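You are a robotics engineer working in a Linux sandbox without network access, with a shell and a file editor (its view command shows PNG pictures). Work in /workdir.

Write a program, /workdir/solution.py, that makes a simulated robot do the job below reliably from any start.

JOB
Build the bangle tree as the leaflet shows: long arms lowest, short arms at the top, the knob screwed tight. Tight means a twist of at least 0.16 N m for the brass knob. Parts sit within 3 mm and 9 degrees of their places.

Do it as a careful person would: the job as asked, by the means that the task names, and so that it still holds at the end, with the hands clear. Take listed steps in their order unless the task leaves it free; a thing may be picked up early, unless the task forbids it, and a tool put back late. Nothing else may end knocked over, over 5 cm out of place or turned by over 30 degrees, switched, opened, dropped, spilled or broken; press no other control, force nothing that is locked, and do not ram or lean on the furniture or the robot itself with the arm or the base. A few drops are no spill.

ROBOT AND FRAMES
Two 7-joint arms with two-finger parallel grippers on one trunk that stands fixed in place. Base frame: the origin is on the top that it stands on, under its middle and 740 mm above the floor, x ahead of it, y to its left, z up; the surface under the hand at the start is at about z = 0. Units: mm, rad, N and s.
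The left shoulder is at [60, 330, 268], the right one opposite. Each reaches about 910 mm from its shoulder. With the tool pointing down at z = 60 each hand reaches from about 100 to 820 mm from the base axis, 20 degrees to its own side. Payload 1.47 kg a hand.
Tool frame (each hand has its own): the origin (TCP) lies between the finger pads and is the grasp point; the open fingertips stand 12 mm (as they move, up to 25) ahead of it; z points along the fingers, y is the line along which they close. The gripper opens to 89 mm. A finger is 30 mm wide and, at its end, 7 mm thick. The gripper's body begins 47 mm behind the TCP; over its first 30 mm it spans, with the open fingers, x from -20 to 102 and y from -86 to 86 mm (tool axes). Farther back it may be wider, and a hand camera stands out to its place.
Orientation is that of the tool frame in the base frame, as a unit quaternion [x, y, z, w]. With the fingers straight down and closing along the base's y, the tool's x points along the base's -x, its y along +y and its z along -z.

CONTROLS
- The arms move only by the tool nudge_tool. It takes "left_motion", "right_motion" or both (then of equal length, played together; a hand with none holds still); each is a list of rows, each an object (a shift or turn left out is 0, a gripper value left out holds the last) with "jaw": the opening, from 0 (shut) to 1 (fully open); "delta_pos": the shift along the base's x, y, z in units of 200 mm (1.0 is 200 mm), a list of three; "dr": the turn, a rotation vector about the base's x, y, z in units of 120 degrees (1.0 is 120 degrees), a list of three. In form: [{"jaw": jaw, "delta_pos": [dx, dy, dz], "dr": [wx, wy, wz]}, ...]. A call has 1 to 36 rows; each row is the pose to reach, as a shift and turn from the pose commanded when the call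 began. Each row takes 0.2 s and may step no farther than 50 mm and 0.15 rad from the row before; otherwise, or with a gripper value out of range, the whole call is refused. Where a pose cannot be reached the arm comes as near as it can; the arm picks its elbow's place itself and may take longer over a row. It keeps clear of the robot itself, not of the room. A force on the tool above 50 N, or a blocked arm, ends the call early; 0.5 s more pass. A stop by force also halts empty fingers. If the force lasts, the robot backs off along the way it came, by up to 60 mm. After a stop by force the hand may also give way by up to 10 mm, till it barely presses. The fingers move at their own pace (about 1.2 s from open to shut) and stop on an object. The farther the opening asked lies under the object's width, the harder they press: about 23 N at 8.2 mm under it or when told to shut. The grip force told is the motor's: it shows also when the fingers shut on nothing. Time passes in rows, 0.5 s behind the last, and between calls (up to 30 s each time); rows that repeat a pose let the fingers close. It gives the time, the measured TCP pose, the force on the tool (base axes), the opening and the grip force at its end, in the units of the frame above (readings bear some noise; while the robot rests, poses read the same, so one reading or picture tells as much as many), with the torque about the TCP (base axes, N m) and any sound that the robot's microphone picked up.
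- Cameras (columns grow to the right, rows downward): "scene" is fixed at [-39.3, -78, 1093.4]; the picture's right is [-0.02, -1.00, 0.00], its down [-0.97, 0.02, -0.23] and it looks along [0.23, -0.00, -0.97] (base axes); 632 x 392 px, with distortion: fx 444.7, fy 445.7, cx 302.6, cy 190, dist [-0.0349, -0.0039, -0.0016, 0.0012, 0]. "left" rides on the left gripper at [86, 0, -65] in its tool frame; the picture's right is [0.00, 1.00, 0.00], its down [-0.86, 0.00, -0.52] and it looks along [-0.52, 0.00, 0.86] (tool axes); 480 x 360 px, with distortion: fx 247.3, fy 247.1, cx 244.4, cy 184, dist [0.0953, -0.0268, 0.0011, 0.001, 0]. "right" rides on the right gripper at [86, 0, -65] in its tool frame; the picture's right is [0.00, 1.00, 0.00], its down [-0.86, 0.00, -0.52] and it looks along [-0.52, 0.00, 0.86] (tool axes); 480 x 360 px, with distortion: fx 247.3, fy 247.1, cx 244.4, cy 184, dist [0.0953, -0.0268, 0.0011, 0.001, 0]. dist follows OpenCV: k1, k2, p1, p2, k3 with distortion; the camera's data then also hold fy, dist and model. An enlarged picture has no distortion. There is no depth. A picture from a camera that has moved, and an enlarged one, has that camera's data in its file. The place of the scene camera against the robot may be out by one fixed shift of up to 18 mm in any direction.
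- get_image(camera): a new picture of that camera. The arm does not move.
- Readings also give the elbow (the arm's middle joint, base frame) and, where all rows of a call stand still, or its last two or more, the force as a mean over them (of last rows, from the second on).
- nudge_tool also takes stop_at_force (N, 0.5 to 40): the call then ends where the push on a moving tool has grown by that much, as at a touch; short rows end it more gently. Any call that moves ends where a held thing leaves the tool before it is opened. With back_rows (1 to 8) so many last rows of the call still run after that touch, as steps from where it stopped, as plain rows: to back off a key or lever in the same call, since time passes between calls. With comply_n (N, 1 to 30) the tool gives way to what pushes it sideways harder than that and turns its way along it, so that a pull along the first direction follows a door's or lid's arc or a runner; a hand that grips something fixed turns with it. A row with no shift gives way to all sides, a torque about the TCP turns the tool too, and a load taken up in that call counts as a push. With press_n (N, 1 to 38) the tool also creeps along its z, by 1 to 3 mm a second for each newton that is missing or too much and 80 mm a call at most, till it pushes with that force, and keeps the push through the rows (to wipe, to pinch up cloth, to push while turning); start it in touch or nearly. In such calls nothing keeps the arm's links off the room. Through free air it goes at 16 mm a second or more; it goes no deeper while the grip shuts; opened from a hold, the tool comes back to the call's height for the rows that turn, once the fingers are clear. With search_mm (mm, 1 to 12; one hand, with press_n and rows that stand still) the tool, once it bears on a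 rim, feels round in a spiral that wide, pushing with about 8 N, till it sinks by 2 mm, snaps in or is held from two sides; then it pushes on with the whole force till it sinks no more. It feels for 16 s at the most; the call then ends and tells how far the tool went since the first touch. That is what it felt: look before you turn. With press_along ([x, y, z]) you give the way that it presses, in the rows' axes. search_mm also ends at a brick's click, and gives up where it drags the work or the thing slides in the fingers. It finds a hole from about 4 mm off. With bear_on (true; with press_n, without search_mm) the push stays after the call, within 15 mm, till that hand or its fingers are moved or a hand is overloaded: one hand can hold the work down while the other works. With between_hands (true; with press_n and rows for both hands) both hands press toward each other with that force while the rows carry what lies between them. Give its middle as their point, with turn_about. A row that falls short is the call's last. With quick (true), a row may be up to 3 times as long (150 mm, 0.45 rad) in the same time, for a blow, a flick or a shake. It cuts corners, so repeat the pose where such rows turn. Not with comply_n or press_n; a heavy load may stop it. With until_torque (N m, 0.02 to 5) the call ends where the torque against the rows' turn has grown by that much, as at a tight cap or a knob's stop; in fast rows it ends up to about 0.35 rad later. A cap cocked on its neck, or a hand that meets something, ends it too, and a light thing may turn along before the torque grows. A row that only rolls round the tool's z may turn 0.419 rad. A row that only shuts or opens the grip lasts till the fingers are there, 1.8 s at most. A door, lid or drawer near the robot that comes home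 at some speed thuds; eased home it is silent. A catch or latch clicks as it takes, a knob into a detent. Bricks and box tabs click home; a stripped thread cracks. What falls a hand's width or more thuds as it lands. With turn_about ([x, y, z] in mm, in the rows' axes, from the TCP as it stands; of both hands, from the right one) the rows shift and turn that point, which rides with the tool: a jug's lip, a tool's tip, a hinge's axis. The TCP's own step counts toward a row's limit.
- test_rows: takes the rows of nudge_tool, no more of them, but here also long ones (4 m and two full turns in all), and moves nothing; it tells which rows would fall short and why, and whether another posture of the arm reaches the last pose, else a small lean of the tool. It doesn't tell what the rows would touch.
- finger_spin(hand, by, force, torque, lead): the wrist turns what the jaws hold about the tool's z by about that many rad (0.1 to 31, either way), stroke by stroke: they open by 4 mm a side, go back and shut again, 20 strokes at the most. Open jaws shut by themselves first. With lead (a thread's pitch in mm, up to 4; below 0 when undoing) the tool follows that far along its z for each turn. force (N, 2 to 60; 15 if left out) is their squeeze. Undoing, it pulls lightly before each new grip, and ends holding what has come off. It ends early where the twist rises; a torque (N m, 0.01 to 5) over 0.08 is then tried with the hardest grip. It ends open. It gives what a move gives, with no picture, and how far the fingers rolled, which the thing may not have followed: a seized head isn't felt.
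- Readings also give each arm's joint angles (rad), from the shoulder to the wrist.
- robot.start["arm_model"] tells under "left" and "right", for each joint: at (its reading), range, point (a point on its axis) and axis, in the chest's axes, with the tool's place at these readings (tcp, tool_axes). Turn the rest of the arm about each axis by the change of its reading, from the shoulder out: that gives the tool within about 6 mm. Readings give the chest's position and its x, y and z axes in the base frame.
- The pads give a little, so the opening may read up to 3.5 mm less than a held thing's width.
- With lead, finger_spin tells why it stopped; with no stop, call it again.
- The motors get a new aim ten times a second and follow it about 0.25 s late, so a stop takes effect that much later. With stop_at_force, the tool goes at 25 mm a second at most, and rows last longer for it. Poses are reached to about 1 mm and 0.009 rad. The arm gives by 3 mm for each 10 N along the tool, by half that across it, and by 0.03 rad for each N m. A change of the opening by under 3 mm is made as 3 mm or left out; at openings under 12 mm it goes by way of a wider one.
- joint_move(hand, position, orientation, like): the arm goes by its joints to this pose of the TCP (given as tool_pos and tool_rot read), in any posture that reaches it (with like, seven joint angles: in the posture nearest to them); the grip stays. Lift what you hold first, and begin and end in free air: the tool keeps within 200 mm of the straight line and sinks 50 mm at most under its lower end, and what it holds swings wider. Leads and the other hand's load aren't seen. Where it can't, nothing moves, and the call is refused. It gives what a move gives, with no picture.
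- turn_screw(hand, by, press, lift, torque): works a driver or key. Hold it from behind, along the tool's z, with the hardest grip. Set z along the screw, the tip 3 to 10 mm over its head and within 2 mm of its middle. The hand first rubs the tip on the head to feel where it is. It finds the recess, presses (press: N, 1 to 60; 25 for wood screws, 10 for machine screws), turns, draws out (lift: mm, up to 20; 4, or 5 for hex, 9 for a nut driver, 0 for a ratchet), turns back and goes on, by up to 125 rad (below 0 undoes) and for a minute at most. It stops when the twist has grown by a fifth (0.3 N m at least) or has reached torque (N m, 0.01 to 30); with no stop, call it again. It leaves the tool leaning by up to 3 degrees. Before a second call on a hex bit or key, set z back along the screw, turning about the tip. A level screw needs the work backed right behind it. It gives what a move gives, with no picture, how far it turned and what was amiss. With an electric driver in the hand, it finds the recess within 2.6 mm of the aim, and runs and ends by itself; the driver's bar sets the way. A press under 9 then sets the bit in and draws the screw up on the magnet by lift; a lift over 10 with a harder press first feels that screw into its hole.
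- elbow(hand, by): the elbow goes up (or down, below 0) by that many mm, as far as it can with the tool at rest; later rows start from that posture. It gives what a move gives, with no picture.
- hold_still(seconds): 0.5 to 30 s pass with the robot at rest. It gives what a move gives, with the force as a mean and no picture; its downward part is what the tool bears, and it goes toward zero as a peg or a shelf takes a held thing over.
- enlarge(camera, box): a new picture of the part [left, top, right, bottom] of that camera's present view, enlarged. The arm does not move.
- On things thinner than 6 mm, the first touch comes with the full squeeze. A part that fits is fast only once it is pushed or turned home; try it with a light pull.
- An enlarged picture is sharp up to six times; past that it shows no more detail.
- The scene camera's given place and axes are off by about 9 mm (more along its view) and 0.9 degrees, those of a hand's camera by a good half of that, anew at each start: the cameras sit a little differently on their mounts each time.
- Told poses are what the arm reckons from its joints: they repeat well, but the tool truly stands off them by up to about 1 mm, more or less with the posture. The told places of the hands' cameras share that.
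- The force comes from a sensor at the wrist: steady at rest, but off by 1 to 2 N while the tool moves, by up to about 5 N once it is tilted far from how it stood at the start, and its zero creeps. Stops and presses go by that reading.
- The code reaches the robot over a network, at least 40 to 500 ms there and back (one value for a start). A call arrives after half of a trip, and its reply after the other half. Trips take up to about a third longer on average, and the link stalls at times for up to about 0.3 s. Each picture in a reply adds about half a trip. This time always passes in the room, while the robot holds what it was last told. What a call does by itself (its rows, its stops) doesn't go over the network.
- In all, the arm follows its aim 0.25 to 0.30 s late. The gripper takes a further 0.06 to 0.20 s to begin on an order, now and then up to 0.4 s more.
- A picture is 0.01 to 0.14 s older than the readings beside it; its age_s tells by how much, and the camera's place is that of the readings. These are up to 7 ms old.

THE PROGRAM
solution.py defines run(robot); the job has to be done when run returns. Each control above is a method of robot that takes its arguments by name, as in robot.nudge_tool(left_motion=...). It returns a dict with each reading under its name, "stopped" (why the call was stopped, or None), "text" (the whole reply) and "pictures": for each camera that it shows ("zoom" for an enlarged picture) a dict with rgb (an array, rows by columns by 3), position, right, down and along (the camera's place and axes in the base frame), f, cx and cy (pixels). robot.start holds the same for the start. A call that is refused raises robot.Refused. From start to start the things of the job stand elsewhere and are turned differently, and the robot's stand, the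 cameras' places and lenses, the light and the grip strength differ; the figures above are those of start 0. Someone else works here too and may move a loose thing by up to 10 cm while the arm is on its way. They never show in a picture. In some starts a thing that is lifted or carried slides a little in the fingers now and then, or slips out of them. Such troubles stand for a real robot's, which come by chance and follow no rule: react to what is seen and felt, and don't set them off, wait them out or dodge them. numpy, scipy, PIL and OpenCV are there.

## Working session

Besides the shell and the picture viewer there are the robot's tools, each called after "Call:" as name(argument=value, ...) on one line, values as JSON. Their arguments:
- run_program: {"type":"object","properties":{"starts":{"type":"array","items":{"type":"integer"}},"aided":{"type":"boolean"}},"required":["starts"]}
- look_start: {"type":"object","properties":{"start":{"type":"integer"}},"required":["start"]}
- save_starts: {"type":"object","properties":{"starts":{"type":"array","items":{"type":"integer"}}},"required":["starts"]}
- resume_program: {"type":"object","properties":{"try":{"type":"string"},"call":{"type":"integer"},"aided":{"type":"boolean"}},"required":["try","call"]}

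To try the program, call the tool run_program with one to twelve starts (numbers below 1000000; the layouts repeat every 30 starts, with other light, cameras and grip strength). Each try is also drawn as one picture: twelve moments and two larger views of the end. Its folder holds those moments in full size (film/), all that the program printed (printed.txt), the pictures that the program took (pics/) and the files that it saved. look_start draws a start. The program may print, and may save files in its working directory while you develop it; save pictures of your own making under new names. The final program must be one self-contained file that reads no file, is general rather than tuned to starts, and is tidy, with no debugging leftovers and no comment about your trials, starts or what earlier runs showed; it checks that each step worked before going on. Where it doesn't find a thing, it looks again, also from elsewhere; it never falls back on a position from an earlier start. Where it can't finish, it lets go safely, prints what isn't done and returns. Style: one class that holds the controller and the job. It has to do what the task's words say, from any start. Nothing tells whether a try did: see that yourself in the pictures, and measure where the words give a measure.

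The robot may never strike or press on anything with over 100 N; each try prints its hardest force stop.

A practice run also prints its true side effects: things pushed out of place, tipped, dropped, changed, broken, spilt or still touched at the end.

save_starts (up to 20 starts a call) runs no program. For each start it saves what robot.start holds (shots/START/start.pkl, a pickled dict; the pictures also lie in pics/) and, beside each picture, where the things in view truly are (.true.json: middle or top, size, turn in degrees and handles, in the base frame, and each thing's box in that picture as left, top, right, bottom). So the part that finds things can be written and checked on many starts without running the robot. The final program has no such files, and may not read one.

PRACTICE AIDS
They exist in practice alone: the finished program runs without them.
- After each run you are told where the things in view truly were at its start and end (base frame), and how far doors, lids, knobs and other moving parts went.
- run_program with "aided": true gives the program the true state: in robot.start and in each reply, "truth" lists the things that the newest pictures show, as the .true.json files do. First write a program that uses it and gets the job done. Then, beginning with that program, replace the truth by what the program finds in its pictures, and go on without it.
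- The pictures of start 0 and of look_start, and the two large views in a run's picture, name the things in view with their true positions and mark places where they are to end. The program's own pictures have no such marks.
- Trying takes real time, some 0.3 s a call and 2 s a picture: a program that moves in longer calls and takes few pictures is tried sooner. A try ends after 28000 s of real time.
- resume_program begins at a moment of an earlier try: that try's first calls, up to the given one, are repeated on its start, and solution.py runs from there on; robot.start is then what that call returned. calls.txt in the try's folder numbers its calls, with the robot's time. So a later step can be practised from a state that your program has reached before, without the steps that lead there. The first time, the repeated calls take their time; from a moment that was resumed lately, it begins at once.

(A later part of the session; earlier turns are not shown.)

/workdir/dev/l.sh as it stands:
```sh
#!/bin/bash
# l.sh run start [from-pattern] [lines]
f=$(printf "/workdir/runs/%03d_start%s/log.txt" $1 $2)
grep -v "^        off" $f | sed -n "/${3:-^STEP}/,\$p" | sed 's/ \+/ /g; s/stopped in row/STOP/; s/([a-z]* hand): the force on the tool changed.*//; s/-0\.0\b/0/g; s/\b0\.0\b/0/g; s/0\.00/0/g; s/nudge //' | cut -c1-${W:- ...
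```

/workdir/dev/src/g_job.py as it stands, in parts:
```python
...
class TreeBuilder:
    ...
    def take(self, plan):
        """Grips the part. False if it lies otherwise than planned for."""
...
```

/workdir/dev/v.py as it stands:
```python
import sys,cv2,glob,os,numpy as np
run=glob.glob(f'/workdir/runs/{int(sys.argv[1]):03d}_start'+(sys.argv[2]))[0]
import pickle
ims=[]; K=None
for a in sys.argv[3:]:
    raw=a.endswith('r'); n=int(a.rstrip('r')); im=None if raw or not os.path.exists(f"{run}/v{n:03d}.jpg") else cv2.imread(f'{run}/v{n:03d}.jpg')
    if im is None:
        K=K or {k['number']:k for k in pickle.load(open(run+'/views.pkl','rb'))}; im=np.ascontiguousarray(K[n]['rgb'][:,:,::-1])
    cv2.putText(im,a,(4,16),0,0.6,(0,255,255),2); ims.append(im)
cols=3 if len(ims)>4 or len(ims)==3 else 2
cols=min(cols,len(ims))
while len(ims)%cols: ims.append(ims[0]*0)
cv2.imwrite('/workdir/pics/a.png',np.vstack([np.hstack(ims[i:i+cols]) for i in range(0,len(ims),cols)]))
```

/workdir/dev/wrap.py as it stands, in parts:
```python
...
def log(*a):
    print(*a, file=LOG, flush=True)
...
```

View /workdir/runs/023_start0/film.png

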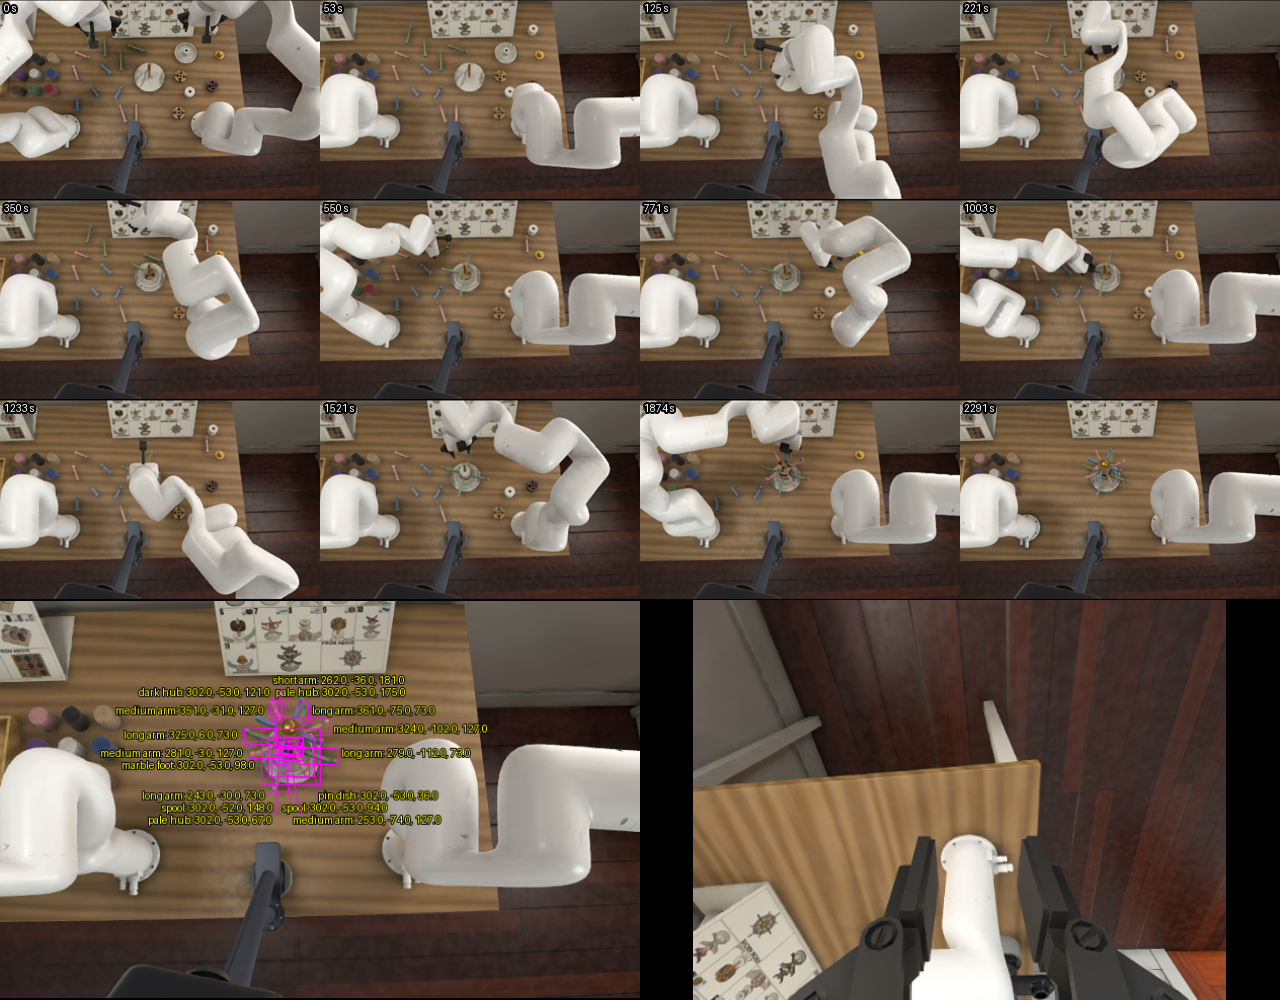

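```bash
cd /workdir; tail -1 runs/023_start0/log.txt; dev/l.sh 23 16 "^STEP 0 dish" 48
```

```text
wall 3646 cpu 266 {'nudge_tool': [674, 1780.2], 'joint_move': [12, 41.5], 'hold_still': [224, 298.8], 'enlarge': [224, 238.8], 'test_rows': [163, 338.1], 'finger_spin': [3, 603.9]}
STEP 0 dish t 123.8 call 54
 plan dish right tree cost 2.1 take [414.4 -366.1 43.0|-45.0 40.0 180.0] give [372.8 -130.7 59.0|39.2 40.0 180.0]
 t129.9 r 1 [352.8 -179.6 259.9|79.9 -31.0 -179.9] F [0. 0.3 0.2] o 43.6 j3 0.4 j7 -1.7 e 515 
 t135.4 r 24 [413.4 -367.8 97.2|-44.9 40.2 -179.8] F [ 0. 0.4 -0.1] o 43.6 j3 2.0 j7 0 e 492 
 fit [17] ['dish'] share 0.95 n 381 (0.51 -0.25 1.02|0.07 0.03 -0) [403.2 -355.2 1.0|0 0 0.1]
 t138.0 r 3 [413.4 -366.7 77.3|-44.9 40.2 -179.9] F [0. 0.4 0.1] o 43.6 j3 2.1 j7 -0.1 e 482 
 t140.1 r 7 [414.2 -366.1 42.8|-45.1 39.7 179.7] F [-0.1 0.4 0. ] o 43.6 j3 2.1 j7 -0.1 e 467 
 t141.5 r 1 [414.2 -365.9 43.1|-45.1 39.7 179.7] F [0.1 0. 0.4] o 29.7 j3 2.1 j7 -0.1 e 467 
 t146.1 r 19 [371.8 -130.4 252.1|39.3 39.6 -179.8] F [ 0.1 0.3 -0.6] o 29.7 j3 2.3 j7 -0.3 e 532 
 t147.6 r 4 [337.5 -87.9 251.9|39.2 39.6 -179.8] F [-0.2 0.4 -0.6] o 29.7 j3 2.3 j7 -0.2 e 534 
 fit [18] ['dish'] share 0.35 n 80 (0.84 -1.02 -1.60|-0.91 -1.49 0) [327.9 -97.5 208.4|84.1 -1.7 -0.9]
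PRINT Setback: the dish has shifted in the fingers
 t150.2 r 3 [338.6 -88.9 269.6|39.2 39.9 -179.8] F [-0.1 0.3 -0.4] o 29.7 j3 2.3 j7 -0.2 e 534 
 t153.4 r 11 [413.7 -96.6 232.7|39.6 -4.9 179.9] F [ 0.1 0.1 -0.3] o 29.7 j3 2.3 j7 0.1 e 557 
 fit [19] ['foot'] share 0.36 n 43 (1.83 -0.30 0.65|0.12 -0.26 -3.93) [361.6 -138.4 0.7|80.2 -0.3 0.1]
 fit [19] ['foot'] share 0.30 n 87 (2.31 -0.06 2.35|0.17 0.36 4.80) [450.3 -208.4 2.3|89.0 0.4 0.2]
 fit [19] ['foot'] share 0.10 n 25 (-0.21 -0.54 0.56|0.01 0.05 0.67) [230.2 -299.0 0.6|84.8 0.1 0]
 fit [19] ['foot'] share 0.19 n 62 (2.37 2.71 -2.66|-0.61 0.17 -6.97) [36.3 -120.6 -2.7|77.2 0.1 -0.6]
 fit [19] ['foot'] share 0.29 n 38 (0.58 -2.64 0.63|-0.15 0.15 0) [415.0 -584.3 0.6|84.2 0.2 -0.2]
 fit [19] ['foot'] share 0.33 n 26 (-2.43 -1.86 0.08|-0.15 -0.08 -0) [536.2 33.0 0.1|84.2 -0.1 -0.2]
 fit [19] ['foot'] share 0 n 0 (0 0 0|0 0 0) [262.7 -447.9 0|84.2 0 0]
 fit [19] ['foot'] share 0.26 n 57 (1.02 0.97 -0.08|0.56 -0.21 26.42) [330.1 -93.2 -0.1|110.6 -0.3 0.5]
 fit [19] ['foot'] share 0.31 n 77 (4.40 1.37 3.47|0.24 0.10 -4.82) [451.5 -184.0 3.5|79.3 0.1 0.2]
 t159.0 r 13 [352.9 -179.1 360.2|80.0 -31.0 179.8] F [ 0.1 0.4 -0.4] o 29.7 j3 2.4 j7 -0.5 e 419 
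 fit [20] ['foot'] share 0 n 0 (-0 0 0|0 0 0) [361.1 -140.2 0|84.2 0 0]
 fit [20] ['foot'] share 0.17 n 104 (3.67 0.90 -2.79|0.70 0.17 4.11) [445.7 45.7 -2.8|88.3 0.1 0.7]
 fit [20] ['foot'] share 0 n 0 (0 0 0|0 0 0) [360.4 -224.7 0|84.2 0 0]
 fit [20] ['foot'] share 0 n 0 (0 0 0|0 0 0) [160.9 -454.2 0|84.2 0 0]
 fit [20] ['foot'] share 0.19 n 59 (1.34 -0.02 1.41|-0.25 0.38 36.08) [632.1 -411.5 1.4|120.3 0.4 -0.1]
 fit [20] ['foot'] share 0.27 n 15 (-1.29 0.89 0.38|-0.01 0.14 0) [542.8 205.1 0.4|84.2 0.1 0]
 fit [20] ['foot'] share 0.24 n 150 (5.12 1.42 -5.81|0.81 0.32 -2.83) [384.1 52.9 -5.8|81.3 0.3 0.8]
 fit [20] ['foot'] share 0.17 n 20 (0.40 -0.63 0.91|0.10 0.05 -0) [779.2 -195.5 0.9|84.2 0.1 0.1]
 fit [20] ['foot'] share 0.10 n 10 (1.03 -1.69 -1.02|-0.18 0.02 0) [770.5 -318.0 -1.0|84.2 0 -0.2]
PRINT Setback: the foot is nowhere to be seen
 t164.2 r 11 [373.0 -71.7 232.9|80.3 -4.9 -180.0] F [ 0. 0.5 -0.5] o 29.7 j3 2.2 j7 -0.4 e 541 
 fit [21] ['foot'] share 0.58 n 69 (-1.82 0.62 -1.88|0.11 -0.20 -1.73) [360.3 -142.0 -1.9|82.4 -0.2 0.1]
 t169.0 r 12 [366.9 -181.7 259.7|99.9 -31.1 -179.8] F [-0.2 0.2 -0.7] o 29.7 j3 2.1 j7 -0.9 e 407 
 fit [22, 23] ['foot'] share 0 n 0 (-0.41 0.07 -0|-0 -0 -0) [352.9 -148.2 0|37.4 0 0]
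PRINT Setback: the foot isn't where it was
 t172.7 r 1 [367.0 -180.9 270.0|100.1 -31.1 -180.0] F [ 0. 0.3 -0.6] o 29.7 j3 2.1 j7 -0.9 e 409 
 t175.8 r 11 [372.5 -73.8 232.5|80.0 -5.2 179.8] F [0. 0.2 0. ] o 29.7 j3 2.2 j7 -0.4 e 541 
 fit [24] ['foot'] share 0.41 n 54 (-1.81 -0.04 -1.18|-0.02 -0.17 -0.66) [361.4 -137.2 -1.2|81.8 -0.2 0]
 fit [24] ['foot'] share 0.18 n 46 (6.00 2.37 0.50|0.71 0.17 6.62) [369.9 -348.4 0.5|89.1 0.1 0.7]
 fit [24] ['foot'] share 0.34 n 33 (0.49 -2.67 1.18|-0.17 0.23 -0) [-131.3 -310.0 1.2|82.4 0.2 -0.2]
 fit [24] ['foot'] share 0 n 0 (0 0 0|0 0 0) [146.3 -496.9 0|82.4 0 0]
 fit [24] ['foot'] share 0.22 n 89 (0.21 0.22 -3.19|-0.36 0.13 3.42) [57.2 -315.7 -3.2|85.9 0.1 -0.4]
 fit [24] ['foot'] share 0.19 n 30 (0.58 -0.10 1.60|0.01 0.21 -14.23) [311.7 -125.6 1.6|68.2 0.2 0]
 fit [24] ['foot'] share 0.12 n 54 (0.64 -0.95 1.76|-0.47 0.47 -5.60) [160.5 -77.9 1.8|76.8 0.4 -0.5]
```

```bash
cd /workdir && python3 dev/v.py 23 16 15 17 18 18r 19 21
```

```text
(no output)
```

View /workdir/pics/a.png

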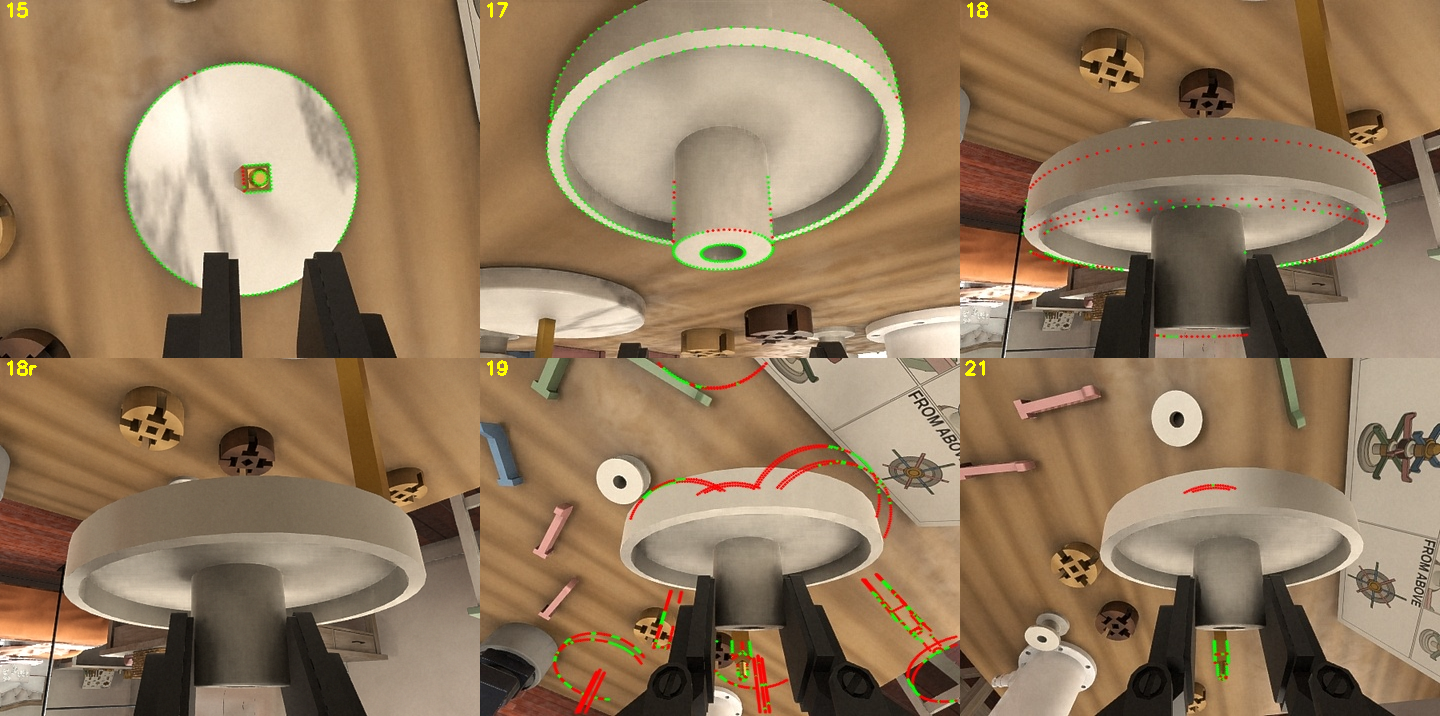

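```bash
cd /workdir && grep -n "STEP\|PRINT" runs/023_start2/log.txt | head -24 | cut -c1-80; dev/l.sh 23 2 "^STEP 2 long" 150 | grep -v "^ t.* [0-9]* \[.*e [0-9]* $" | head -70
```

```text
1:STEP 0 - t 0.0 call 0
45:STEP 0 - t 121.8 call 54
80:STEP 0 dish t 212.4 call 90
104:STEP 1 pale hub t 259.2 call 116
145:STEP 2 long arm t 329.6 call 160
170:STEP 3 long arm t 369.0 call 187
183:PRINT Setback: the long arm has shifted in the fingers
194:STEP 3 long arm t 415.7 call 222
208:PRINT Setback: the tree isn't where it was
220:STEP 3 - t 464.6 call 257
243:STEP 3 long arm t 500.0 call 281
256:PRINT Setback: the long arm has shifted in the fingers
267:STEP 3 long arm t 552.4 call 316
281:PRINT Setback: the tree isn't where it was
292:STEP 3 long arm t 603.1 call 351
306:PRINT Setback: the tree isn't where it was
317:STEP 3 long arm t 649.9 call 386
331:PRINT Setback: the tree isn't where it was
342:STEP 3 long arm t 697.3 call 421
367:STEP 4 long arm t 733.6 call 448
396:PRINT Setback: the tree isn't where it was
407:STEP 4 long arm t 799.9 call 500
421:PRINT Setback: the tree isn't where it was
432:STEP 4 long arm t 846.0 call 535
STEP 2 long arm t 329.6 call 160
 plan long arm right tree cost 2.1 take [324.2 201.2 29.9|-9.9 12.0 180.0] give [279.7 -31.1 89.9|90.0 12.0 180.0]
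 fit [30] ['long arm'] share 0.79 n 232 (-0.22 -0.03 -0.07|-0.03 -0.06 -0.01) [321.0 200.0 -0.1|-9.9 -0.1 0]
 fit [31] ['long arm'] share 0.75 n 97 (0 -0.39 0.52|0.02 -0.43 -0.04) [225.0 -31.8 100.2|89.9 -0.3 0.2]
 fit [32] ['long arm'] share 0.74 n 96 (-0.06 -0.03 -0.03|0.02 -0.15 -0.08) [335.5 -33.5 100.4|89.8 -0.4 0.2]
 fit [31, 32] ['pale hub'] share 0.87 n 709 (0.06 -0.73 0.21|-0.02 -0.02 -0.03) [280.5 -95.5 56.2|90.0 0 0]
 t360.6 r 5 [280.6 -31.0 89.5|90.0 12.6 179.9] F [-0.8 0.4 0.5] o 8.0 j3 1.5 j7 0 e 524 STOP 5 
 fit [33] ['long arm'] share 0.63 n 76 (-0.04 -0.02 0.45|-0.02 0.40 0.02) [281.3 -32.3 60.1|89.9 0.4 -0.1]
 fit [34] ['foot'] share 0.68 n 318 (2.12 0.43 -0.20|0.01 0.02 0.08) [279.6 -95.1 -0.2|0 0 0]
 fit [34] ['pale hub'] share 0.78 n 287 (-0.33 1.05 -1.16|0.98 0.57 -1.41) [278.6 -95.4 54.8|88.6 0.6 1.0]
 fit [34] ['long arm'] share 0.90 n 225 (0.52 -0.07 0.42|1.20 -1.36 -0.41) [280.6 -32.7 56.8|89.6 4.6 1.2]
STEP 3 long arm t 369.0 call 187
 plan long arm right tree cost 2.4 take [356.2 58.6 29.9|4.3 12.0 180.0] give [344.0 -96.6 89.9|-1.4 12.0 180.0]
 fit [35] ['long arm'] share 0.78 n 234 (0.54 -0.12 0.62|0.01 -0.05 -0.03) [354.8 58.4 0.6|4.3 0 0]
 fit [36] ['long arm'] share 0.56 n 74 (-0.05 -0.51 0.81|0.02 -1.04 -0.04) [344.0 -41.8 101.1|-1.4 -1.0 -0.1]
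 fit [37] ['long arm'] share 0.47 n 62 (-0.04 -0.03 0.01|0.03 0.01 -0.07) [340.8 -152.1 100.5|-1.5 -1.0 0]
PRINT Setback: the long arm has shifted in the fingers
 fit [38] ['foot'] share 0.96 n 128 (-0.74 0.06 0.74|-0.26 -0.19 -5.11) [280.2 -95.0 0.7|-5.2 -0.2 -0.2]
 fit [39, 40] ['foot'] share 0.88 n 119 (0.14 0.40 0.01|0.02 0.01 -4.27) [279.6 -94.9 0|-54.4 0 0]
 t413.3 r 11 [356.9 59.3 30.0|4.1 12.7 179.8] F [-0.8 -0.2 0.3] o 8.0 j3 1.1 j7 1.3 e 439 STOP 11 
STEP 3 long arm t 415.7 call 222
 plan long arm right tree cost 2.6 take [339.1 98.3 29.9|-4.6 12.0 180.0] give [243.3 -41.6 89.9|124.3 12.0 180.0]
 fit [42] ['long arm'] share 0.78 n 235 (0.21 0.13 -0.20|-0 -0.05 -0.35) [336.7 98.0 -0.2|-5.0 -0.1 0]
 fit [43] ['long arm'] share 0.64 n 83 (0 -0.38 0.05|-0 -0.47 -0.06) [199.5 -73.3 100.4|124.2 -0.3 -0.3]
 fit [44] ['long arm'] share 0.78 n 102 (0.04 -0.05 0.07|-0.07 0.03 0.02) [289.7 -11.6 99.9|124.1 -0.5 -0.2]
 fit [43, 44] ['pale hub'] share 0.13 n 107 (-0.92 0.96 0.69|0.01 -0.02 0.78) [278.3 -94.6 56.7|35.0 0 0]
PRINT Setback: the tree isn't where it was
 fit [45] ['foot'] share 0.29 n 38 (-0.85 -0.06 -1.18|0.06 0.02 0) [271.2 -102.2 -1.2|-54.4 0 0.1]
 fit [45] ['foot'] share 0.93 n 112 (0.22 -0.49 0.79|0.04 0.30 -0) [279.8 -128.4 0.8|-54.4 0.3 0]
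 fit [46, 47] ['foot'] share 0.84 n 122 (-0.95 0.44 -0.02|-0.01 0.02 -0.29) [280.4 -128.6 0|-99.7 0 0]
 t462.2 r 11 [339.8 98.2 29.6|-4.8 12.1 180.0] F [-0.8 0. 0. ] o 8.0 j3 1.1 j7 1.5 e 413 STOP 11 
STEP 3 - t 464.6 call 257
 not in reach l 5 [155.0 10.0 24.1|-105.0 0 -180.0] left hand would fall short: row 10, 11, 12, 13, 14, 15, 16 (row 10: the arm would meet the robot's body; short by 53.0 mm a
 not in reach l 2 [200.2 -229.1 24.1|-105.0 0 -180.0] left hand would fall short: row 10, 11, 12 (row 10: the arm would meet the robot's body; short by 53.0 mm and 2.007 rad; 
 not in reach l 5 [155.0 10.0 24.1|-90.0 0 -180.0] left hand would fall short: row 11, 12, 13, 14, 15, 16 (row 11: the arm would meet the robot's body; short by 63.0 mm and 2.
 not in reach l 2 [200.2 -229.1 24.1|-90.0 0 -180.0] left hand would fall short: row 11, 12 (row 11: the arm would meet the robot's body; short by 63.0 mm and 2.286 rad; anoth
 not in reach l 5 [155.0 10.0 24.1|-30.0 0 180.0] left hand would fall short: row 10, 11, 12, 13, 14, 15 (row 10: the arm would meet the robot's body; short by 47.0 mm and 1.7
 not in reach l 2 [200.2 -229.1 24.1|-120.0 0 -180.0] left hand would fall short: row 10, 11, 12 (row 10: the arm would meet the robot's body; short by 47.0 mm and 1.763 rad; 
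 not in reach l 5 [155.0 10.0 24.1|-90.0 0 -180.0] left hand would fall short: row 11, 12, 13, 14, 15, 16 (row 11: the arm would meet the other arm; short by 15.0 mm and 0.017
 not in reach l 2 [200.2 -229.1 24.1|0 0 180.0] left hand would fall short: row 11, 12 (row 11: the arm would meet the other arm; short by 15.0 mm and 0.017 rad; another postu
 not in reach r 5 [118.6 -54.6 27.4|105.0 15.0 180.0] right hand would fall short: row 9, 10 (row 9: joint 2, 7 at its end (1 is at the shoulder); short by 46.0 mm and 1.414 r
 plan spool right DETOUR cost 4.9 take [205.6 -227.7 27.4|15.0 15.0 180.0] give [160.4 11.4 27.4|15.0 15.0 180.0]
 fit [49] ['spool'] share 0.90 n 282 (0.58 0.18 0.69|-0 0.03 0) [198.7 -229.9 0.7|0 0 0]
 t497.8 r 11 [161.1 12.3 27.6|15.0 14.8 179.8] F [-0.7 0. 0.2] o 47.6 j3 1.0 j7 1.0 e 540 STOP 11 
STEP 3 long arm t 500.0 call 281
 plan long arm right tree cost 3.8 take [459.7 223.7 29.9|152.2 12.0 180.0] give [292.8 -65.3 89.9|79.0 12.0 180.0]
 fit [50] ['long arm'] share 0.94 n 272 (1.93 0.01 1.06|-0.08 -0.03 -0.13) [461.8 224.9 1.1|152.0 0 -0.1]
 fit [51] ['long arm'] share 0.57 n 92 (-0.03 -0.62 0.37|0.05 -1.12 -0.07) [238.3 -56.7 100.4|79.2 -1.1 0.1]
 fit [52] ['long arm'] share 0.46 n 73 (-0.05 -0 -0.10|0.04 -0.12 -0.06) [347.6 -77.5 100.1|78.7 -1.2 0.2]
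PRINT Setback: the long arm has shifted in the fingers
 fit [53] ['foot'] share 0.94 n 125 (-0.14 0.53 0.58|-0.10 -0.01 0) [279.7 -128.5 0.6|-99.7 0 -0.1]
 fit [54, 55] ['foot'] share 0.82 n 123 (-0.66 0.52 -0.05|0.01 -0.01 4.69) [280.5 -128.6 0|-140.0 0 0]
 t550.2 r 11 [459.7 224.8 30.2|152.1 13.3 -180.0] F [-0.5 0. 0.8] o 8.0 j3 1.0 j7 -1.2 e 336 STOP 11 
STEP 3 long arm t 552.4 call 316
 plan long arm right tree cost 2.5 take [338.2 96.3 29.9|-5.0 12.0 180.0] give [330.8 -88.3 89.9|38.7 12.0 180.0]
 fit [57] ['long arm'] share 0.74 n 225 (1.84 0.16 1.10|0 -0.04 0.15) [337.5 97.4 1.1|-4.9 0 0]
 fit [58] ['long arm'] share 0.58 n 80 (-0.02 -0.53 0.45|-0 -1.46 -0.03) [295.6 -46.5 100.6|38.6 -1.5 -0.1]
 fit [59] ['long arm'] share 0.50 n 82 (-0.05 -0.10 -0.05|0.04 0.10 -0.12) [364.6 -133.7 100.2|38.4 -1.0 0.1]
 fit [58, 59] ['pale hub'] share 0.34 n 253 (0.42 -1.46 0.13|-0.11 -0.11 0.04) [279.6 -129.8 56.1|-51.3 -0.1 -0.1]
PRINT Setback: the tree isn't where it was
 fit [60] ['foot'] share 0.96 n 129 (-0.42 0.34 0.36|-0.05 -0.09 -0) [279.7 -128.6 0.4|-140.0 -0.1 0]
 fit [61, 62] ['foot'] share 0.89 n 120 (0.50 0.09 0.01|0 -0 -0) [280.2 -128.6 0|175.0 0 0]
 t600.8 r 11 [341.1 98.2 29.1|-4.6 13.0 -180.0] F [-1.2 0.1 0.3] o 8.0 j3 1.2 j7 1.5 e 406 STOP 11 
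STEP 3 long arm t 603.1 call 351
 plan long arm right tree cost 2.7 take [334.4 98.1 29.9|-4.8 12.0 180.0] give [286.7 -70.5 89.9|83.7 12.0 180.0]
```

```bash
cd /workdir && python3 dev/v.py 23 2 36 37 37r 40 51 52
```

```text
(no output)
```

View /workdir/pics/a.png

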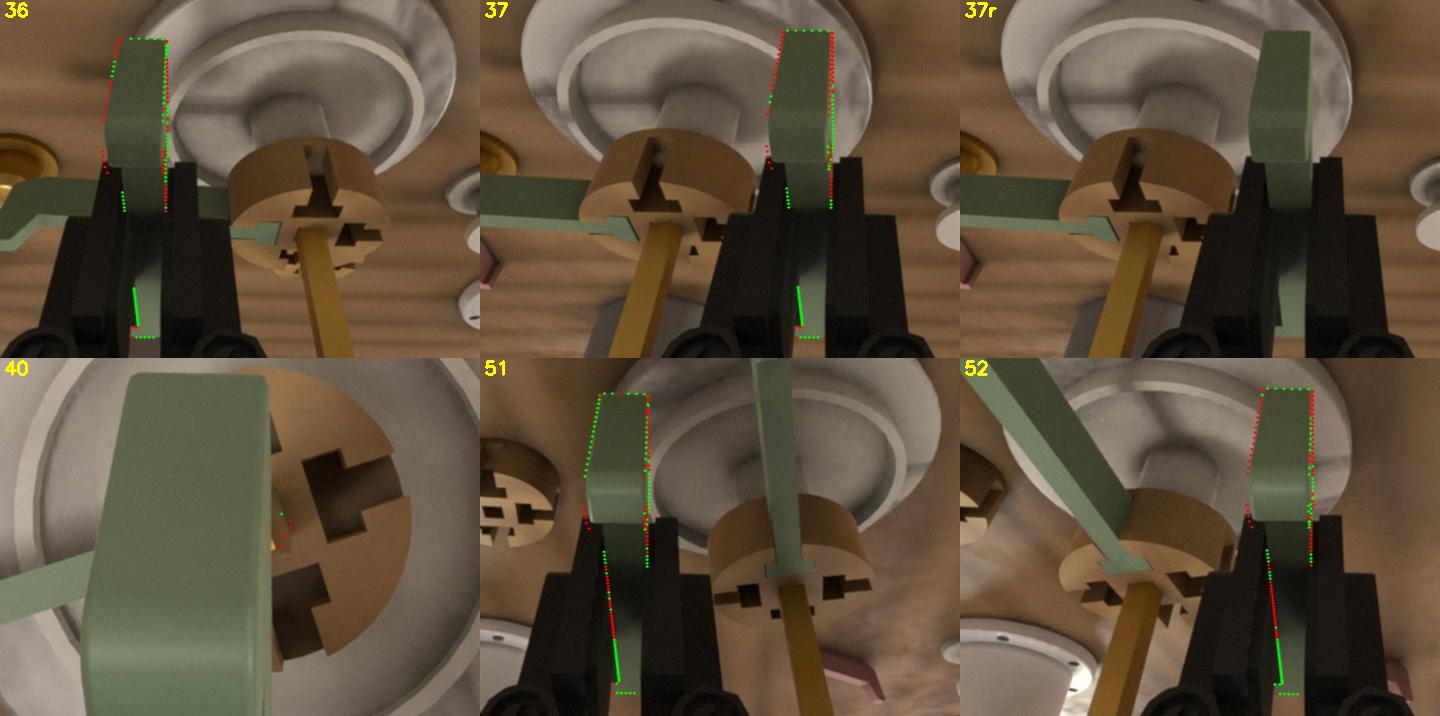

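```bash
cd /workdir && cat > dev/s.sh <<'E'
#!/bin/bash
# s.sh run start : one line per step
f=$(printf "/workdir/runs/%03d_start%s/log.txt" $1 $2)
awk '/^STEP/{if(l)print l; l=$0; nr=0; sub(/^STEP /,"",l); sub(/ call /," c",l)} /^  plan/{s=$0; sub(/ take.*/,"",s); sub(/^  plan /,"",s); gsub(/cost /,"",s); l=l" |"s} /not in reach/{nr++; if(nr%5==1) l=l" ?"} /STOP|stopped in row/{l=l" s"} /^PRINT/{s=$0; sub(/PRINT (Setback: )?/,"",s); l=l" !!"s} END{print l}' $f | cut -c1-${W:-170}
E
chmod +x dev/s.sh; dev/s.sh 23 0
```

```text
0 - t 0.0 c0
0 - t 130.4 c54 |medium arm right DETOUR 3.3 s
0 dish t 167.9 c66 |dish right tree 2.2 s
1 pale hub t 218.4 c92 |pale hub right tree 1.3 s
2 long arm t 263.9 c118 |long arm right tree 1.6 s
3 long arm t 306.9 c145 |long arm right tree 3.1 !!the fingers missed the long arm
3 long arm t 339.1 c170 |long arm right tree 3.1 !!the long arm isn't where it was
3 long arm t 392.3 c205 ? |long arm left tree 3.1
4 long arm t 441.3 c236 |long arm left tree 2.4 s
5 long arm t 503.9 c276 |long arm left DETOUR 6.9
5 long arm t 526.1 c281 |long arm left DETOUR 6.9 s
5 long arm t 556.4 c293 ? |long arm right tree 7.3 !!the tree isn't where it was s
5 long arm t 636.9 c334 ? ? ? |long arm right DETOUR 7.4 s
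5 long arm t 686.6 c366 ? |long arm right tree 5.9 s s s !!the tree isn't where it was s
5 long arm t 773.4 c422 ? |long arm right tree 4.4 s s s s s s s s s !!the long arm doesn't go into its place s
5 long arm t 885.1 c506 ? |long arm right tree 6.7 s s s !!the tree isn't where it was s
5 long arm t 959.0 c560 ? |long arm left tree 6.0 s s s s s s s s s !!the long arm doesn't go into its place
5 long arm t 1079.6 c645 |long arm right tree 3.1 !!the tree isn't where it was s
5 long arm t 1143.0 c682 |long arm right tree 1.7 s s s s s s s s s !!the long arm doesn't go into its place s
5 long arm t 1250.1 c762 |long arm right tree 2.2 !!the tree isn't where it was s
5 long arm t 1304.8 c797 |long arm right tree 4.0
6 spool t 1348.4 c824 |spool right tree 7.2 s s s !!the spool doesn't go into its place s
6 spool t 1473.2 c889 |spool right tree 7.2 s
7 dark hub t 1521.5 c915 |dark hub right tree 2.2 s
8 medium arm t 1566.7 c941 |medium arm right tree 1.3
9 medium arm t 1612.2 c968 |medium arm right tree 1.5
10 medium arm t 1654.2 c995 |medium arm right tree 2.6
11 medium arm t 1696.5 c1022 |medium arm right tree 2.9
12 spool t 1739.1 c1049 |spool right tree 7.4 s
13 pale hub t 1788.2 c1075 ? ? |pale hub left tree 3.0 s
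14 short arm t 1845.8 c1112 |short arm left tree 1.4
15 short arm t 1890.3 c1139 |short arm left tree 2.5
16 short arm t 1936.9 c1166 ? |short arm left tree 4.9 s
17 short arm t 1987.2 c1199 ? ? ? |short arm right DETOUR 6.2 !!the fingers missed the short arm
17 short arm t 2044.6 c1243 |short arm right tree 6.5
18 knob t 2094.0 c1270 |knob right tree 2.5 s !!The tree is built and its knob is tight.
```

```bash
cd /workdir && dev/l.sh 23 0 "^STEP 3 long arm t 306" 16; echo; dev/l.sh 23 0 "^STEP 3 long arm t 339" 22 | grep -v "fit.*share 0.[0-3]"; echo; dev/l.sh 23 0 "^STEP 17 short arm t 1987" 50 | grep -v "not in reach" | head -14
```

```text
STEP 3 long arm t 306.9 call 145
 plan long arm right tree cost 3.1 take [453.0 -18.8 31.7|66.8 -30.0 180.0] give [246.3 -38.6 91.7|-31.9 -30.0 180.0]
 t309.1 r 1 [350.3 -90.8 215.3|-19.8 7.9 179.9] F [ 0.1 0. -0.3] o 22.0 j3 1.2 j7 0.3 e 460 
 t313.3 r 17 [453.7 -19.2 86.1|66.7 -30.0 180.0] F [ 0.2 0.5 -0.1] o 22.0 j3 1.8 j7 -1.7 e 500 
 fit [31] ['long arm'] share 0.98 n 283 (0.33 -0.13 0.05|-0.04 0.01 0.23) [454.3 -16.6 0.1|-113.0 0 0]
 t316.4 r 3 [453.3 -18.5 67.4|67.0 -30.0 -179.6] F [ 0.1 0.2 -0.1] o 22.0 j3 1.9 j7 -1.8 e 491 
 t318.7 r 8 [453.0 -18.6 31.6|67.2 -30.1 -180.0] F [ 0.3 0.1 -0.1] o 22.0 j3 2.0 j7 -1.9 e 470 
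 t320.1 r 1 [453.0 -18.7 31.5|67.2 -30.1 -180.0] F [ 0.3 0. -0.1] o 0 j3 2.0 j7 -1.9 e 470 
 t321.4 r 1 [453.0 -18.7 31.4|67.2 -30.1 -180.0] F [ 0.3 0. -0.1] o 22.0 j3 2.0 j7 -1.9 e 470 
PRINT Setback: the fingers missed the long arm
 t323.8 r 8 [453.4 -18.5 270.1|67.2 -30.2 179.9] F [ 0.2 0.2 -0.2] o 22.0 j3 1.2 j7 -1.3 e 521 
 t325.4 r 1 [453.6 -18.5 270.1|67.2 -30.1 -180.0] F [ 0.3 0.2 -0.3] o 14.0 j3 1.2 j7 -1.3 e 521 
 t328.3 r 9 [308.7 -112.2 239.5|99.7 -30.8 180.0] F [0.2 1. 0.4] o 14.0 j3 0.6 j7 -1.9 e 502 
 fit [32] ['foot'] share 0.90 n 157 (-0.67 0.33 -0.21|-0.01 0.13 -6.49) [302.6 -73.5 -0.2|51.4 0.1 0]
 t331.7 r 3 [309.7 -112.8 259.7|99.7 -30.7 -179.9] F [ 0. 0.1 -0.5] o 14.0 j3 0.6 j7 -1.9 e 501 
 fit [33, 34] ['foot'] share 0.88 n 188 (-0.47 0.07 -0.06|-0.01 0.11 2.01) [302.8 -73.6 -0.1|58.4 0.1 0]

STEP 3 long arm t 339.1 call 170
 plan long arm right tree cost 3.1 take [453.2 -19.0 31.8|67.0 -30.0 180.0] give [246.9 -39.6 91.7|-31.3 -30.0 180.0]
 t342.8 r 1 [446.2 -57.7 239.9|80.3 -31.0 -180.0] F [ 0.1 0.5 -0.2] o 22.0 j3 1.1 j7 -1.6 e 545 
 t345.7 r 10 [452.8 -19.6 86.1|67.3 -30.3 179.8] F [ 0.2 0.3 -0.1] o 22.0 j3 2.0 j7 -1.7 e 522 
PRINT Setback: the long arm isn't where it was
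 t349.8 r 7 [453.0 -19.8 270.4|66.8 -30.2 -179.8] F [ 0.2 0.3 -0.3] o 22.0 j3 1.1 j7 -1.3 e 540 
 t351.3 r 1 [453.1 -19.8 270.3|66.8 -30.2 -179.8] F [ 0.1 0.3 -0.3] o 14.0 j3 1.1 j7 -1.3 e 540 
 t354.3 r 9 [310.0 -113.1 240.4|100.0 -31.1 180.0] F [ 0.4 0.3 -0.1] o 14.0 j3 0.6 j7 -1.9 e 513 
 fit [37] ['foot'] share 0.91 n 159 (0.04 0.16 -0.10|-0.02 0.14 -6.55) [302.7 -73.5 -0.1|51.8 0.1 0]
 t357.7 r 3 [309.7 -112.6 259.5|100.0 -30.7 179.9] F [ 0.1 0. -0.5] o 14.0 j3 0.5 j7 -1.9 e 511 
 fit [38, 39] ['foot'] share 0.90 n 192 (-0.33 0.07 -0.03|-0.03 0.07 1.53) [303.0 -73.5 0|58.4 0.1 0]
 t364.1 r 8 [446.1 -58.5 238.9|80.1 -30.9 -179.8] F [ 0.2 0.1 -0.2] o 14.0 j3 1.0 j7 -1.6 e 555 
 t370.4 r 9 [446.0 -58.6 359.7|80.0 -30.9 -180.0] F [ 0.1 0.3 -0.3] o 14.0 j3 0.8 j7 -1.4 e 549 
 t373.4 r 1 [446.0 -58.7 359.2|80.0 -30.9 180.0] F [ 0.2 0.4 -0.3] o 14.0 j3 0.8 j7 -1.4 e 549 
 t379.6 r 27 [59.7 -668.6 360.6|-59.9 -10.1 -179.8] F [0.5 0.2 0.2] o 14.0 j3 0 j7 -0.6 e 540 
 t384.9 r 15 [157.9 -695.9 380.1|-135.2 -25.2 179.8] F [-0.3 -0.2 0.4] o 14.0 j3 0.7 j7 0.9 e 514 
 t391.1 r 19 [368.0 -586.0 380.1|-29.9 -25.1 179.9] F [ 0.1 -0.4 0.2] o 14.0 j3 0.4 j7 -0.5 e 531 
STEP 3 long arm t 392.3 call 205
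 t394.5 r 3 [366.6 -586.6 399.6|-29.7 -24.9 179.8] F [0.3 0. 0.2] o 14.0 j3 0.3 j7 -0.5 e 533 
 t396.2 r joint 0 [30.2 -658.6 400.3|-95.2 0.1 -179.9] F [0.4 0. 0. ] o 14.0 j3 0 j7 0 e 553 
 not in reach l 5 [269.4 -128.5 89.9|-121.4 12.0 -180.0] left hand would fall short: row 11, 12 (row 11: the arm would meet the robot's body; short by 47.0 mm and 1.536 rad; a

STEP 17 short arm t 1987.2 call 1199
 t1990.7 l 6 [352.1 -52.2 400.1|0 8.0 -179.9] F [ 1.1 -0.2 0.6] o 17.2 j3 1.8 j7 0.6 e 538 
 t1994.4 l joint 0 [31.5 659.0 399.4|94.8 0.1 179.9] F [ 1.4 -0.1 0.6] o 17.2 j3 0 j7 0 e 554 
 plan short arm right DETOUR cost 6.2 take [217.0 85.6 27.2|-28.9 0 180.0] give [324.9 140.8 27.2|61.1 0 180.0]
 t2008.6 r 1 [32.1 -658.5 400.7|-95.0 0.2 179.9] F [ 1.4 -0.3 0.1] o 21.5 j3 0 j7 0 e 554 
 t2016.7 r 36 [216.6 85.4 113.9|-28.8 0 -180.0] F [ 1.1 -0.8 -0.1] o 21.5 j3 1.6 j7 1.1 e 473 
 t2018.0 r 2 [216.4 85.0 82.0|-28.8 0 -180.0] F [ 1.1 -0.1 0. ] o 21.5 j3 1.7 j7 1.0 e 466 
 fit [211] ['short arm'] share 0.98 n 187 (0.10 0.29 0.47|0.08 -0.02 0.20) [224.9 80.7 0.5|-28.7 0 0.1]
 t2021.1 r 3 [215.7 85.7 62.2|-28.8 0 -180.0] F [ 1. -0.6 0.2] o 21.5 j3 1.8 j7 1.0 e 464 
 t2023.2 r 7 [215.6 86.0 27.7|-28.8 0.1 -179.8] F [ 1.6 -0.4 0.2] o 21.5 j3 1.9 j7 1.0 e 462 
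 t2024.6 r 1 [215.4 85.7 27.5|-28.8 0.1 -179.8] F [ 1.3 -0.7 0.1] o 16.0 j3 1.9 j7 1.0 e 462 
 t2025.9 r 1 [215.4 85.7 27.4|-28.8 0.1 -179.8] F [ 1.3 -0.6 0.1] o 22.0 j3 1.9 j7 1.0 e 462 
PRINT Setback: the fingers missed the short arm
 t2028.5 r 9 [215.3 85.4 269.6|-28.9 0.3 180.0] F [ 1.6 -0.9 -0.2] o 22.0 j3 1.3 j7 1.2 e 513 
```

```bash
cd /workdir && W=150 dev/l.sh 23 0 "^STEP 4 long arm" 330 | grep -E "STEP|plan|fit.*(foot|hub|arm)|PRINT" | grep -v "share 0.[0-2].*foot" | head -64
```

```text
STEP 4 long arm t 441.3 call 236
 plan long arm left tree cost 2.4 take [537.1 235.7 31.7|-9.1 -30.0 180.0] give [247.4 -37.1 91.7|-32.4 -30.0 180.0]
 fit [50] ['long arm'] share 1.00 n 290 (-0.39 0.22 0.29|0.07 0.01 -0.14) [540.6 237.5 0.3|170.7 0 0.1]
 fit [51] ['long arm'] share 0.87 n 87 (0.03 0.43 -0.84|-0 1.19 -0.02) [279.1 7.4 99.0|147.5 1.1 0.2]
 fit [52] ['long arm'] share 0.80 n 82 (0.01 0.01 -0.52|-0 -0.39 -0.04) [219.4 -85.9 99.2|147.5 1.0 -0.1]
 fit [51, 52] ['pale hub'] share 0.88 n 628 (-0.33 0.12 0.58|0.06 -0.07 0.08) [302.9 -72.5 56.6|147.6 -0.1 0.1]
 fit [53] ['long arm'] share 0.88 n 88 (0.04 0.13 -0.36|-0.01 0.50 0.08) [249.5 -39.1 61.8|147.6 0.3 0.2]
 fit [54] ['long arm'] share 0.80 n 84 (-0.03 -0.14 -0.45|-0 -0.17 -0.04) [278.9 8.1 99.7|148.0 -0.1 -0.2]
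 fit [55] ['long arm'] share 0.83 n 86 (-0.02 0.03 -0.67|-0 0.03 -0.03) [220.2 -85.4 99.1|147.5 -0.1 -0.2]
 fit [54, 55] ['pale hub'] share 0.81 n 581 (-0.22 0.31 0.79|0.12 -0.14 0.34) [302.7 -72.6 56.8|147.9 -0.1 0.1]
 fit [56] ['long arm'] share 0.68 n 57 (0 0.25 -1.19|-0 -1.31 0.02) [248.8 -39.1 58.9|147.9 -1.3 0.4]
 fit [57] ['foot'] share 0.86 n 396 (-0.41 0.07 -0.10|-0.02 0.01 0.01) [302.4 -72.6 -0.1|58.4 0 0]
 fit [57] ['pale hub'] share 0.80 n 241 (0.44 -0.88 -0.71|-0.27 0.47 -0.04) [302.5 -71.6 55.3|147.5 0.5 -0.3]
 fit [57] ['long arm'] share 0.90 n 202 (-0.80 0.02 -0.45|0.37 0.13 0.79) [250.0 -39.3 58.4|148.3 2.1 0.4]
STEP 5 long arm t 503.9 call 276
 plan long arm left DETOUR cost 6.9 take [414.0 -76.1 27.2|-114.4 0 -180.0] give [424.6 107.6 27.2|-69.4 0 180.0]
 fit [58] ['long arm'] share 0.92 n 203 (-0.54 -0.09 0.26|0.03 -0.02 -0.34) [401.0 -96.4 0.3|-114.8 0 0]
STEP 5 long arm t 526.1 call 281
 plan long arm left DETOUR cost 6.9 take [413.3 -69.6 27.5|-114.8 0 -180.0] give [424.8 107.7 27.2|-69.8 0 -180.0]
 fit [59] ['long arm'] share 0.88 n 167 (-0.06 -0.07 0.13|-0 -0.01 -0.01) [400.9 -96.3 0.1|-114.8 0 0]
STEP 5 long arm t 556.4 call 293
 plan long arm right tree cost 7.3 take [435.9 78.7 29.9|-70.2 12.0 180.0] give [267.8 -126.9 89.9|-122.5 12.0 180.0]
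 fit [60] ['long arm'] share 0.93 n 285 (0.26 0.21 0.61|-0.02 -0.03 0.20) [433.6 80.5 0.6|-69.9 0 0]
 fit [61] ['long arm'] share 0.87 n 104 (-0.03 -0.55 0.93|-0.05 -0.45 0.06) [315.0 -155.0 100.4|-122.5 -0.7 0.1]
 fit [62] ['long arm'] share 0.86 n 103 (-0.04 -0.06 -0.02|-0.06 -0.10 0) [221.8 -96.0 100.7|-122.6 -0.5 -0.4]
 fit [61, 62] ['pale hub'] share 0.11 n 77 (0.38 1.88 0.26|0.01 0.01 1.49) [301.1 -74.0 56.3|149.0 0 0]
PRINT Setback: the tree isn't where it was
 fit [63] ['foot'] share 0.37 n 44 (-1.33 1.23 -0.24|-0.02 -0.01 -0) [293.9 -73.1 -0.2|58.4 0 0]
 fit [63] ['foot'] share 0.88 n 138 (0.10 -0.35 -0.77|-0.25 0.10 13.67) [302.5 -53.8 -0.8|72.0 0.1 -0.2]
 fit [64, 65] ['foot'] share 0.83 n 104 (-0.03 -0.07 -0.05|0 -0 0.89) [301.5 -53.9 0|27.9 0 0]
STEP 5 long arm t 636.9 call 334
 plan long arm right DETOUR cost 7.4 take [434.1 80.6 27.2|-70.1 0 180.0] give [365.0 -270.0 27.2|64.9 0 180.0]
 fit [67] ['long arm'] share 0.96 n 283 (0.46 0.03 0.76|0.07 -0.02 0.05) [434.2 80.7 0.8|-70.1 0 0.1]
STEP 5 long arm t 686.6 call 366
 plan long arm right tree cost 5.9 take [366.4 -267.6 31.7|-115.3 -30.0 180.0] give [243.2 -83.7 91.7|27.1 -30.0 180.0]
 fit [68] ['long arm'] share 0.99 n 287 (-0.11 -0.06 0.59|-0.01 0.02 0.20) [364.2 -269.6 0.6|64.9 0 0]
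 fit [69] ['long arm'] share 0.89 n 108 (0 0.45 -0.56|0.01 0.64 0.02) [220.4 -33.6 99.5|-153.0 0.3 0]
 fit [70] ['long arm'] share 0.87 n 104 (0 0.06 0.12|0.01 0.23 -0.01) [271.6 -131.8 99.7|-153.3 1.0 0]
 fit [69, 70] ['pale hub'] share 0.51 n 266 (-0.06 -0.55 0.30|-0.01 0 -0.83) [302.0 -53.7 56.3|116.2 0 0]
 fit [71] ['long arm'] share 0.91 n 110 (-0.04 0.01 0.22|0.02 0.47 -0.01) [246.0 -81.6 79.6|-153.9 0.6 0]
 fit [72] ['long arm'] share 0.91 n 110 (0.03 -0.02 -0.32|0.01 -0.41 0.01) [220.3 -33.7 99.1|-153.0 -0.5 0.2]
 fit [73] ['long arm'] share 0.83 n 101 (0.01 -0.02 0.09|0.01 0.04 -0.03) [270.1 -131.7 99.7|-152.9 -0.4 0]
 fit [72, 73] ['pale hub'] share 0.39 n 268 (0.02 -0.34 0.59|-0.02 -0.01 -0.50) [301.8 -53.7 56.6|116.6 0 0]
PRINT Setback: the tree isn't where it was
 fit [74] ['foot'] share 0.94 n 116 (0.63 -0.18 -0.69|0.05 -0.02 -0) [302.1 -53.7 -0.7|27.9 0 0.1]
 fit [75, 76] ['foot'] share 0.82 n 113 (0.60 0.25 -0.08|-0.01 -0.01 -0.50) [301.8 -53.7 -0.1|-17.6 0 0]
STEP 5 long arm t 773.4 call 422
 plan long arm right tree cost 4.4 take [365.0 -266.5 31.7|-114.9 -30.0 -180.0] give [239.6 -33.0 91.7|-18.4 -30.0 180.0]
 fit [78] ['long arm'] share 0.98 n 284 (0.04 -0.16 0.35|-0.01 0.01 -0.02) [364.0 -269.3 0.4|65.1 0 0]
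 fit [79] ['long arm'] share 0.83 n 97 (-0 0.50 -0.31|0.01 0.08 -0.09) [259.2 17.6 99.9|161.6 0.3 0.1]
 fit [80] ['long arm'] share 0.87 n 103 (-0.02 -0.03 0.21|0.01 0.61 -0.05) [224.8 -85.7 99.4|161.3 0.5 -0.1]
 fit [79, 80] ['pale hub'] share 0.84 n 601 (0.16 0.47 0.80|0 0 5.72) [301.4 -53.4 56.8|77.3 0 0]
 fit [81] ['long arm'] share 0.93 n 111 (-0.10 0.07 -0.84|0 0 0.03) [240.9 -38.4 79.8|167.4 -0.1 -0.1]
 fit [82] ['long arm'] share 0.88 n 103 (0.05 -0.05 0.68|0.01 -0.31 0) [259.4 18.1 100.8|161.6 0 0.3]
 fit [83] ['long arm'] share 0.84 n 99 (0.02 0.01 0.11|0.01 0.25 -0) [225.3 -85.9 100.1|161.4 -0.1 0.1]
 fit [82, 83] ['pale hub'] share 0.81 n 448 (0.18 0.30 0.35|-0.01 0.01 5.00) [301.5 -53.4 56.3|76.6 0 0]
 fit [84] ['long arm'] share 0.91 n 107 (-0.02 0.02 0.16|0.01 0.19 0.06) [239.4 -38.2 80.5|166.6 0.4 0.1]
 fit [85] ['long arm'] share 0.85 n 100 (0.01 -0.04 0.04|0 -0.24 -0) [259.8 18.7 100.1|161.5 -0.2 0]
 fit [86] ['long arm'] share 0.81 n 95 (0.01 0.03 -0.08|0.01 0.19 -0.01) [225.1 -85.9 99.8|161.5 0 0]
 fit [85, 86] ['pale hub'] share 0.81 n 454 (0.12 0.29 0.40|-0.01 0.01 4.20) [301.5 -53.5 56.4|75.8 0 0]
 fit [87] ['long arm'] share 0.92 n 108 (-0.04 0 0.18|0 0.26 0.03) [241.3 -37.4 80.7|165.8 0.2 0.3]
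PRINT Setback: the long arm doesn't go into its place
 fit [88] ['foot'] share 0.96 n 123 (0.49 0.15 -0.66|-0.13 -0.20 0.70) [302.3 -53.7 -0.7|-16.9 -0.2 -0.1]
 fit [89, 90] ['foot'] share 0.79 n 103 (0.21 0.14 -0.10|0 0 -0.05) [301.5 -53.8 -0.1|-61.9 0 0]
```

```bash
cd /workdir && python3 dev/v.py 23 0 31 35 36 40 41 42
```

```text
(no output)
```

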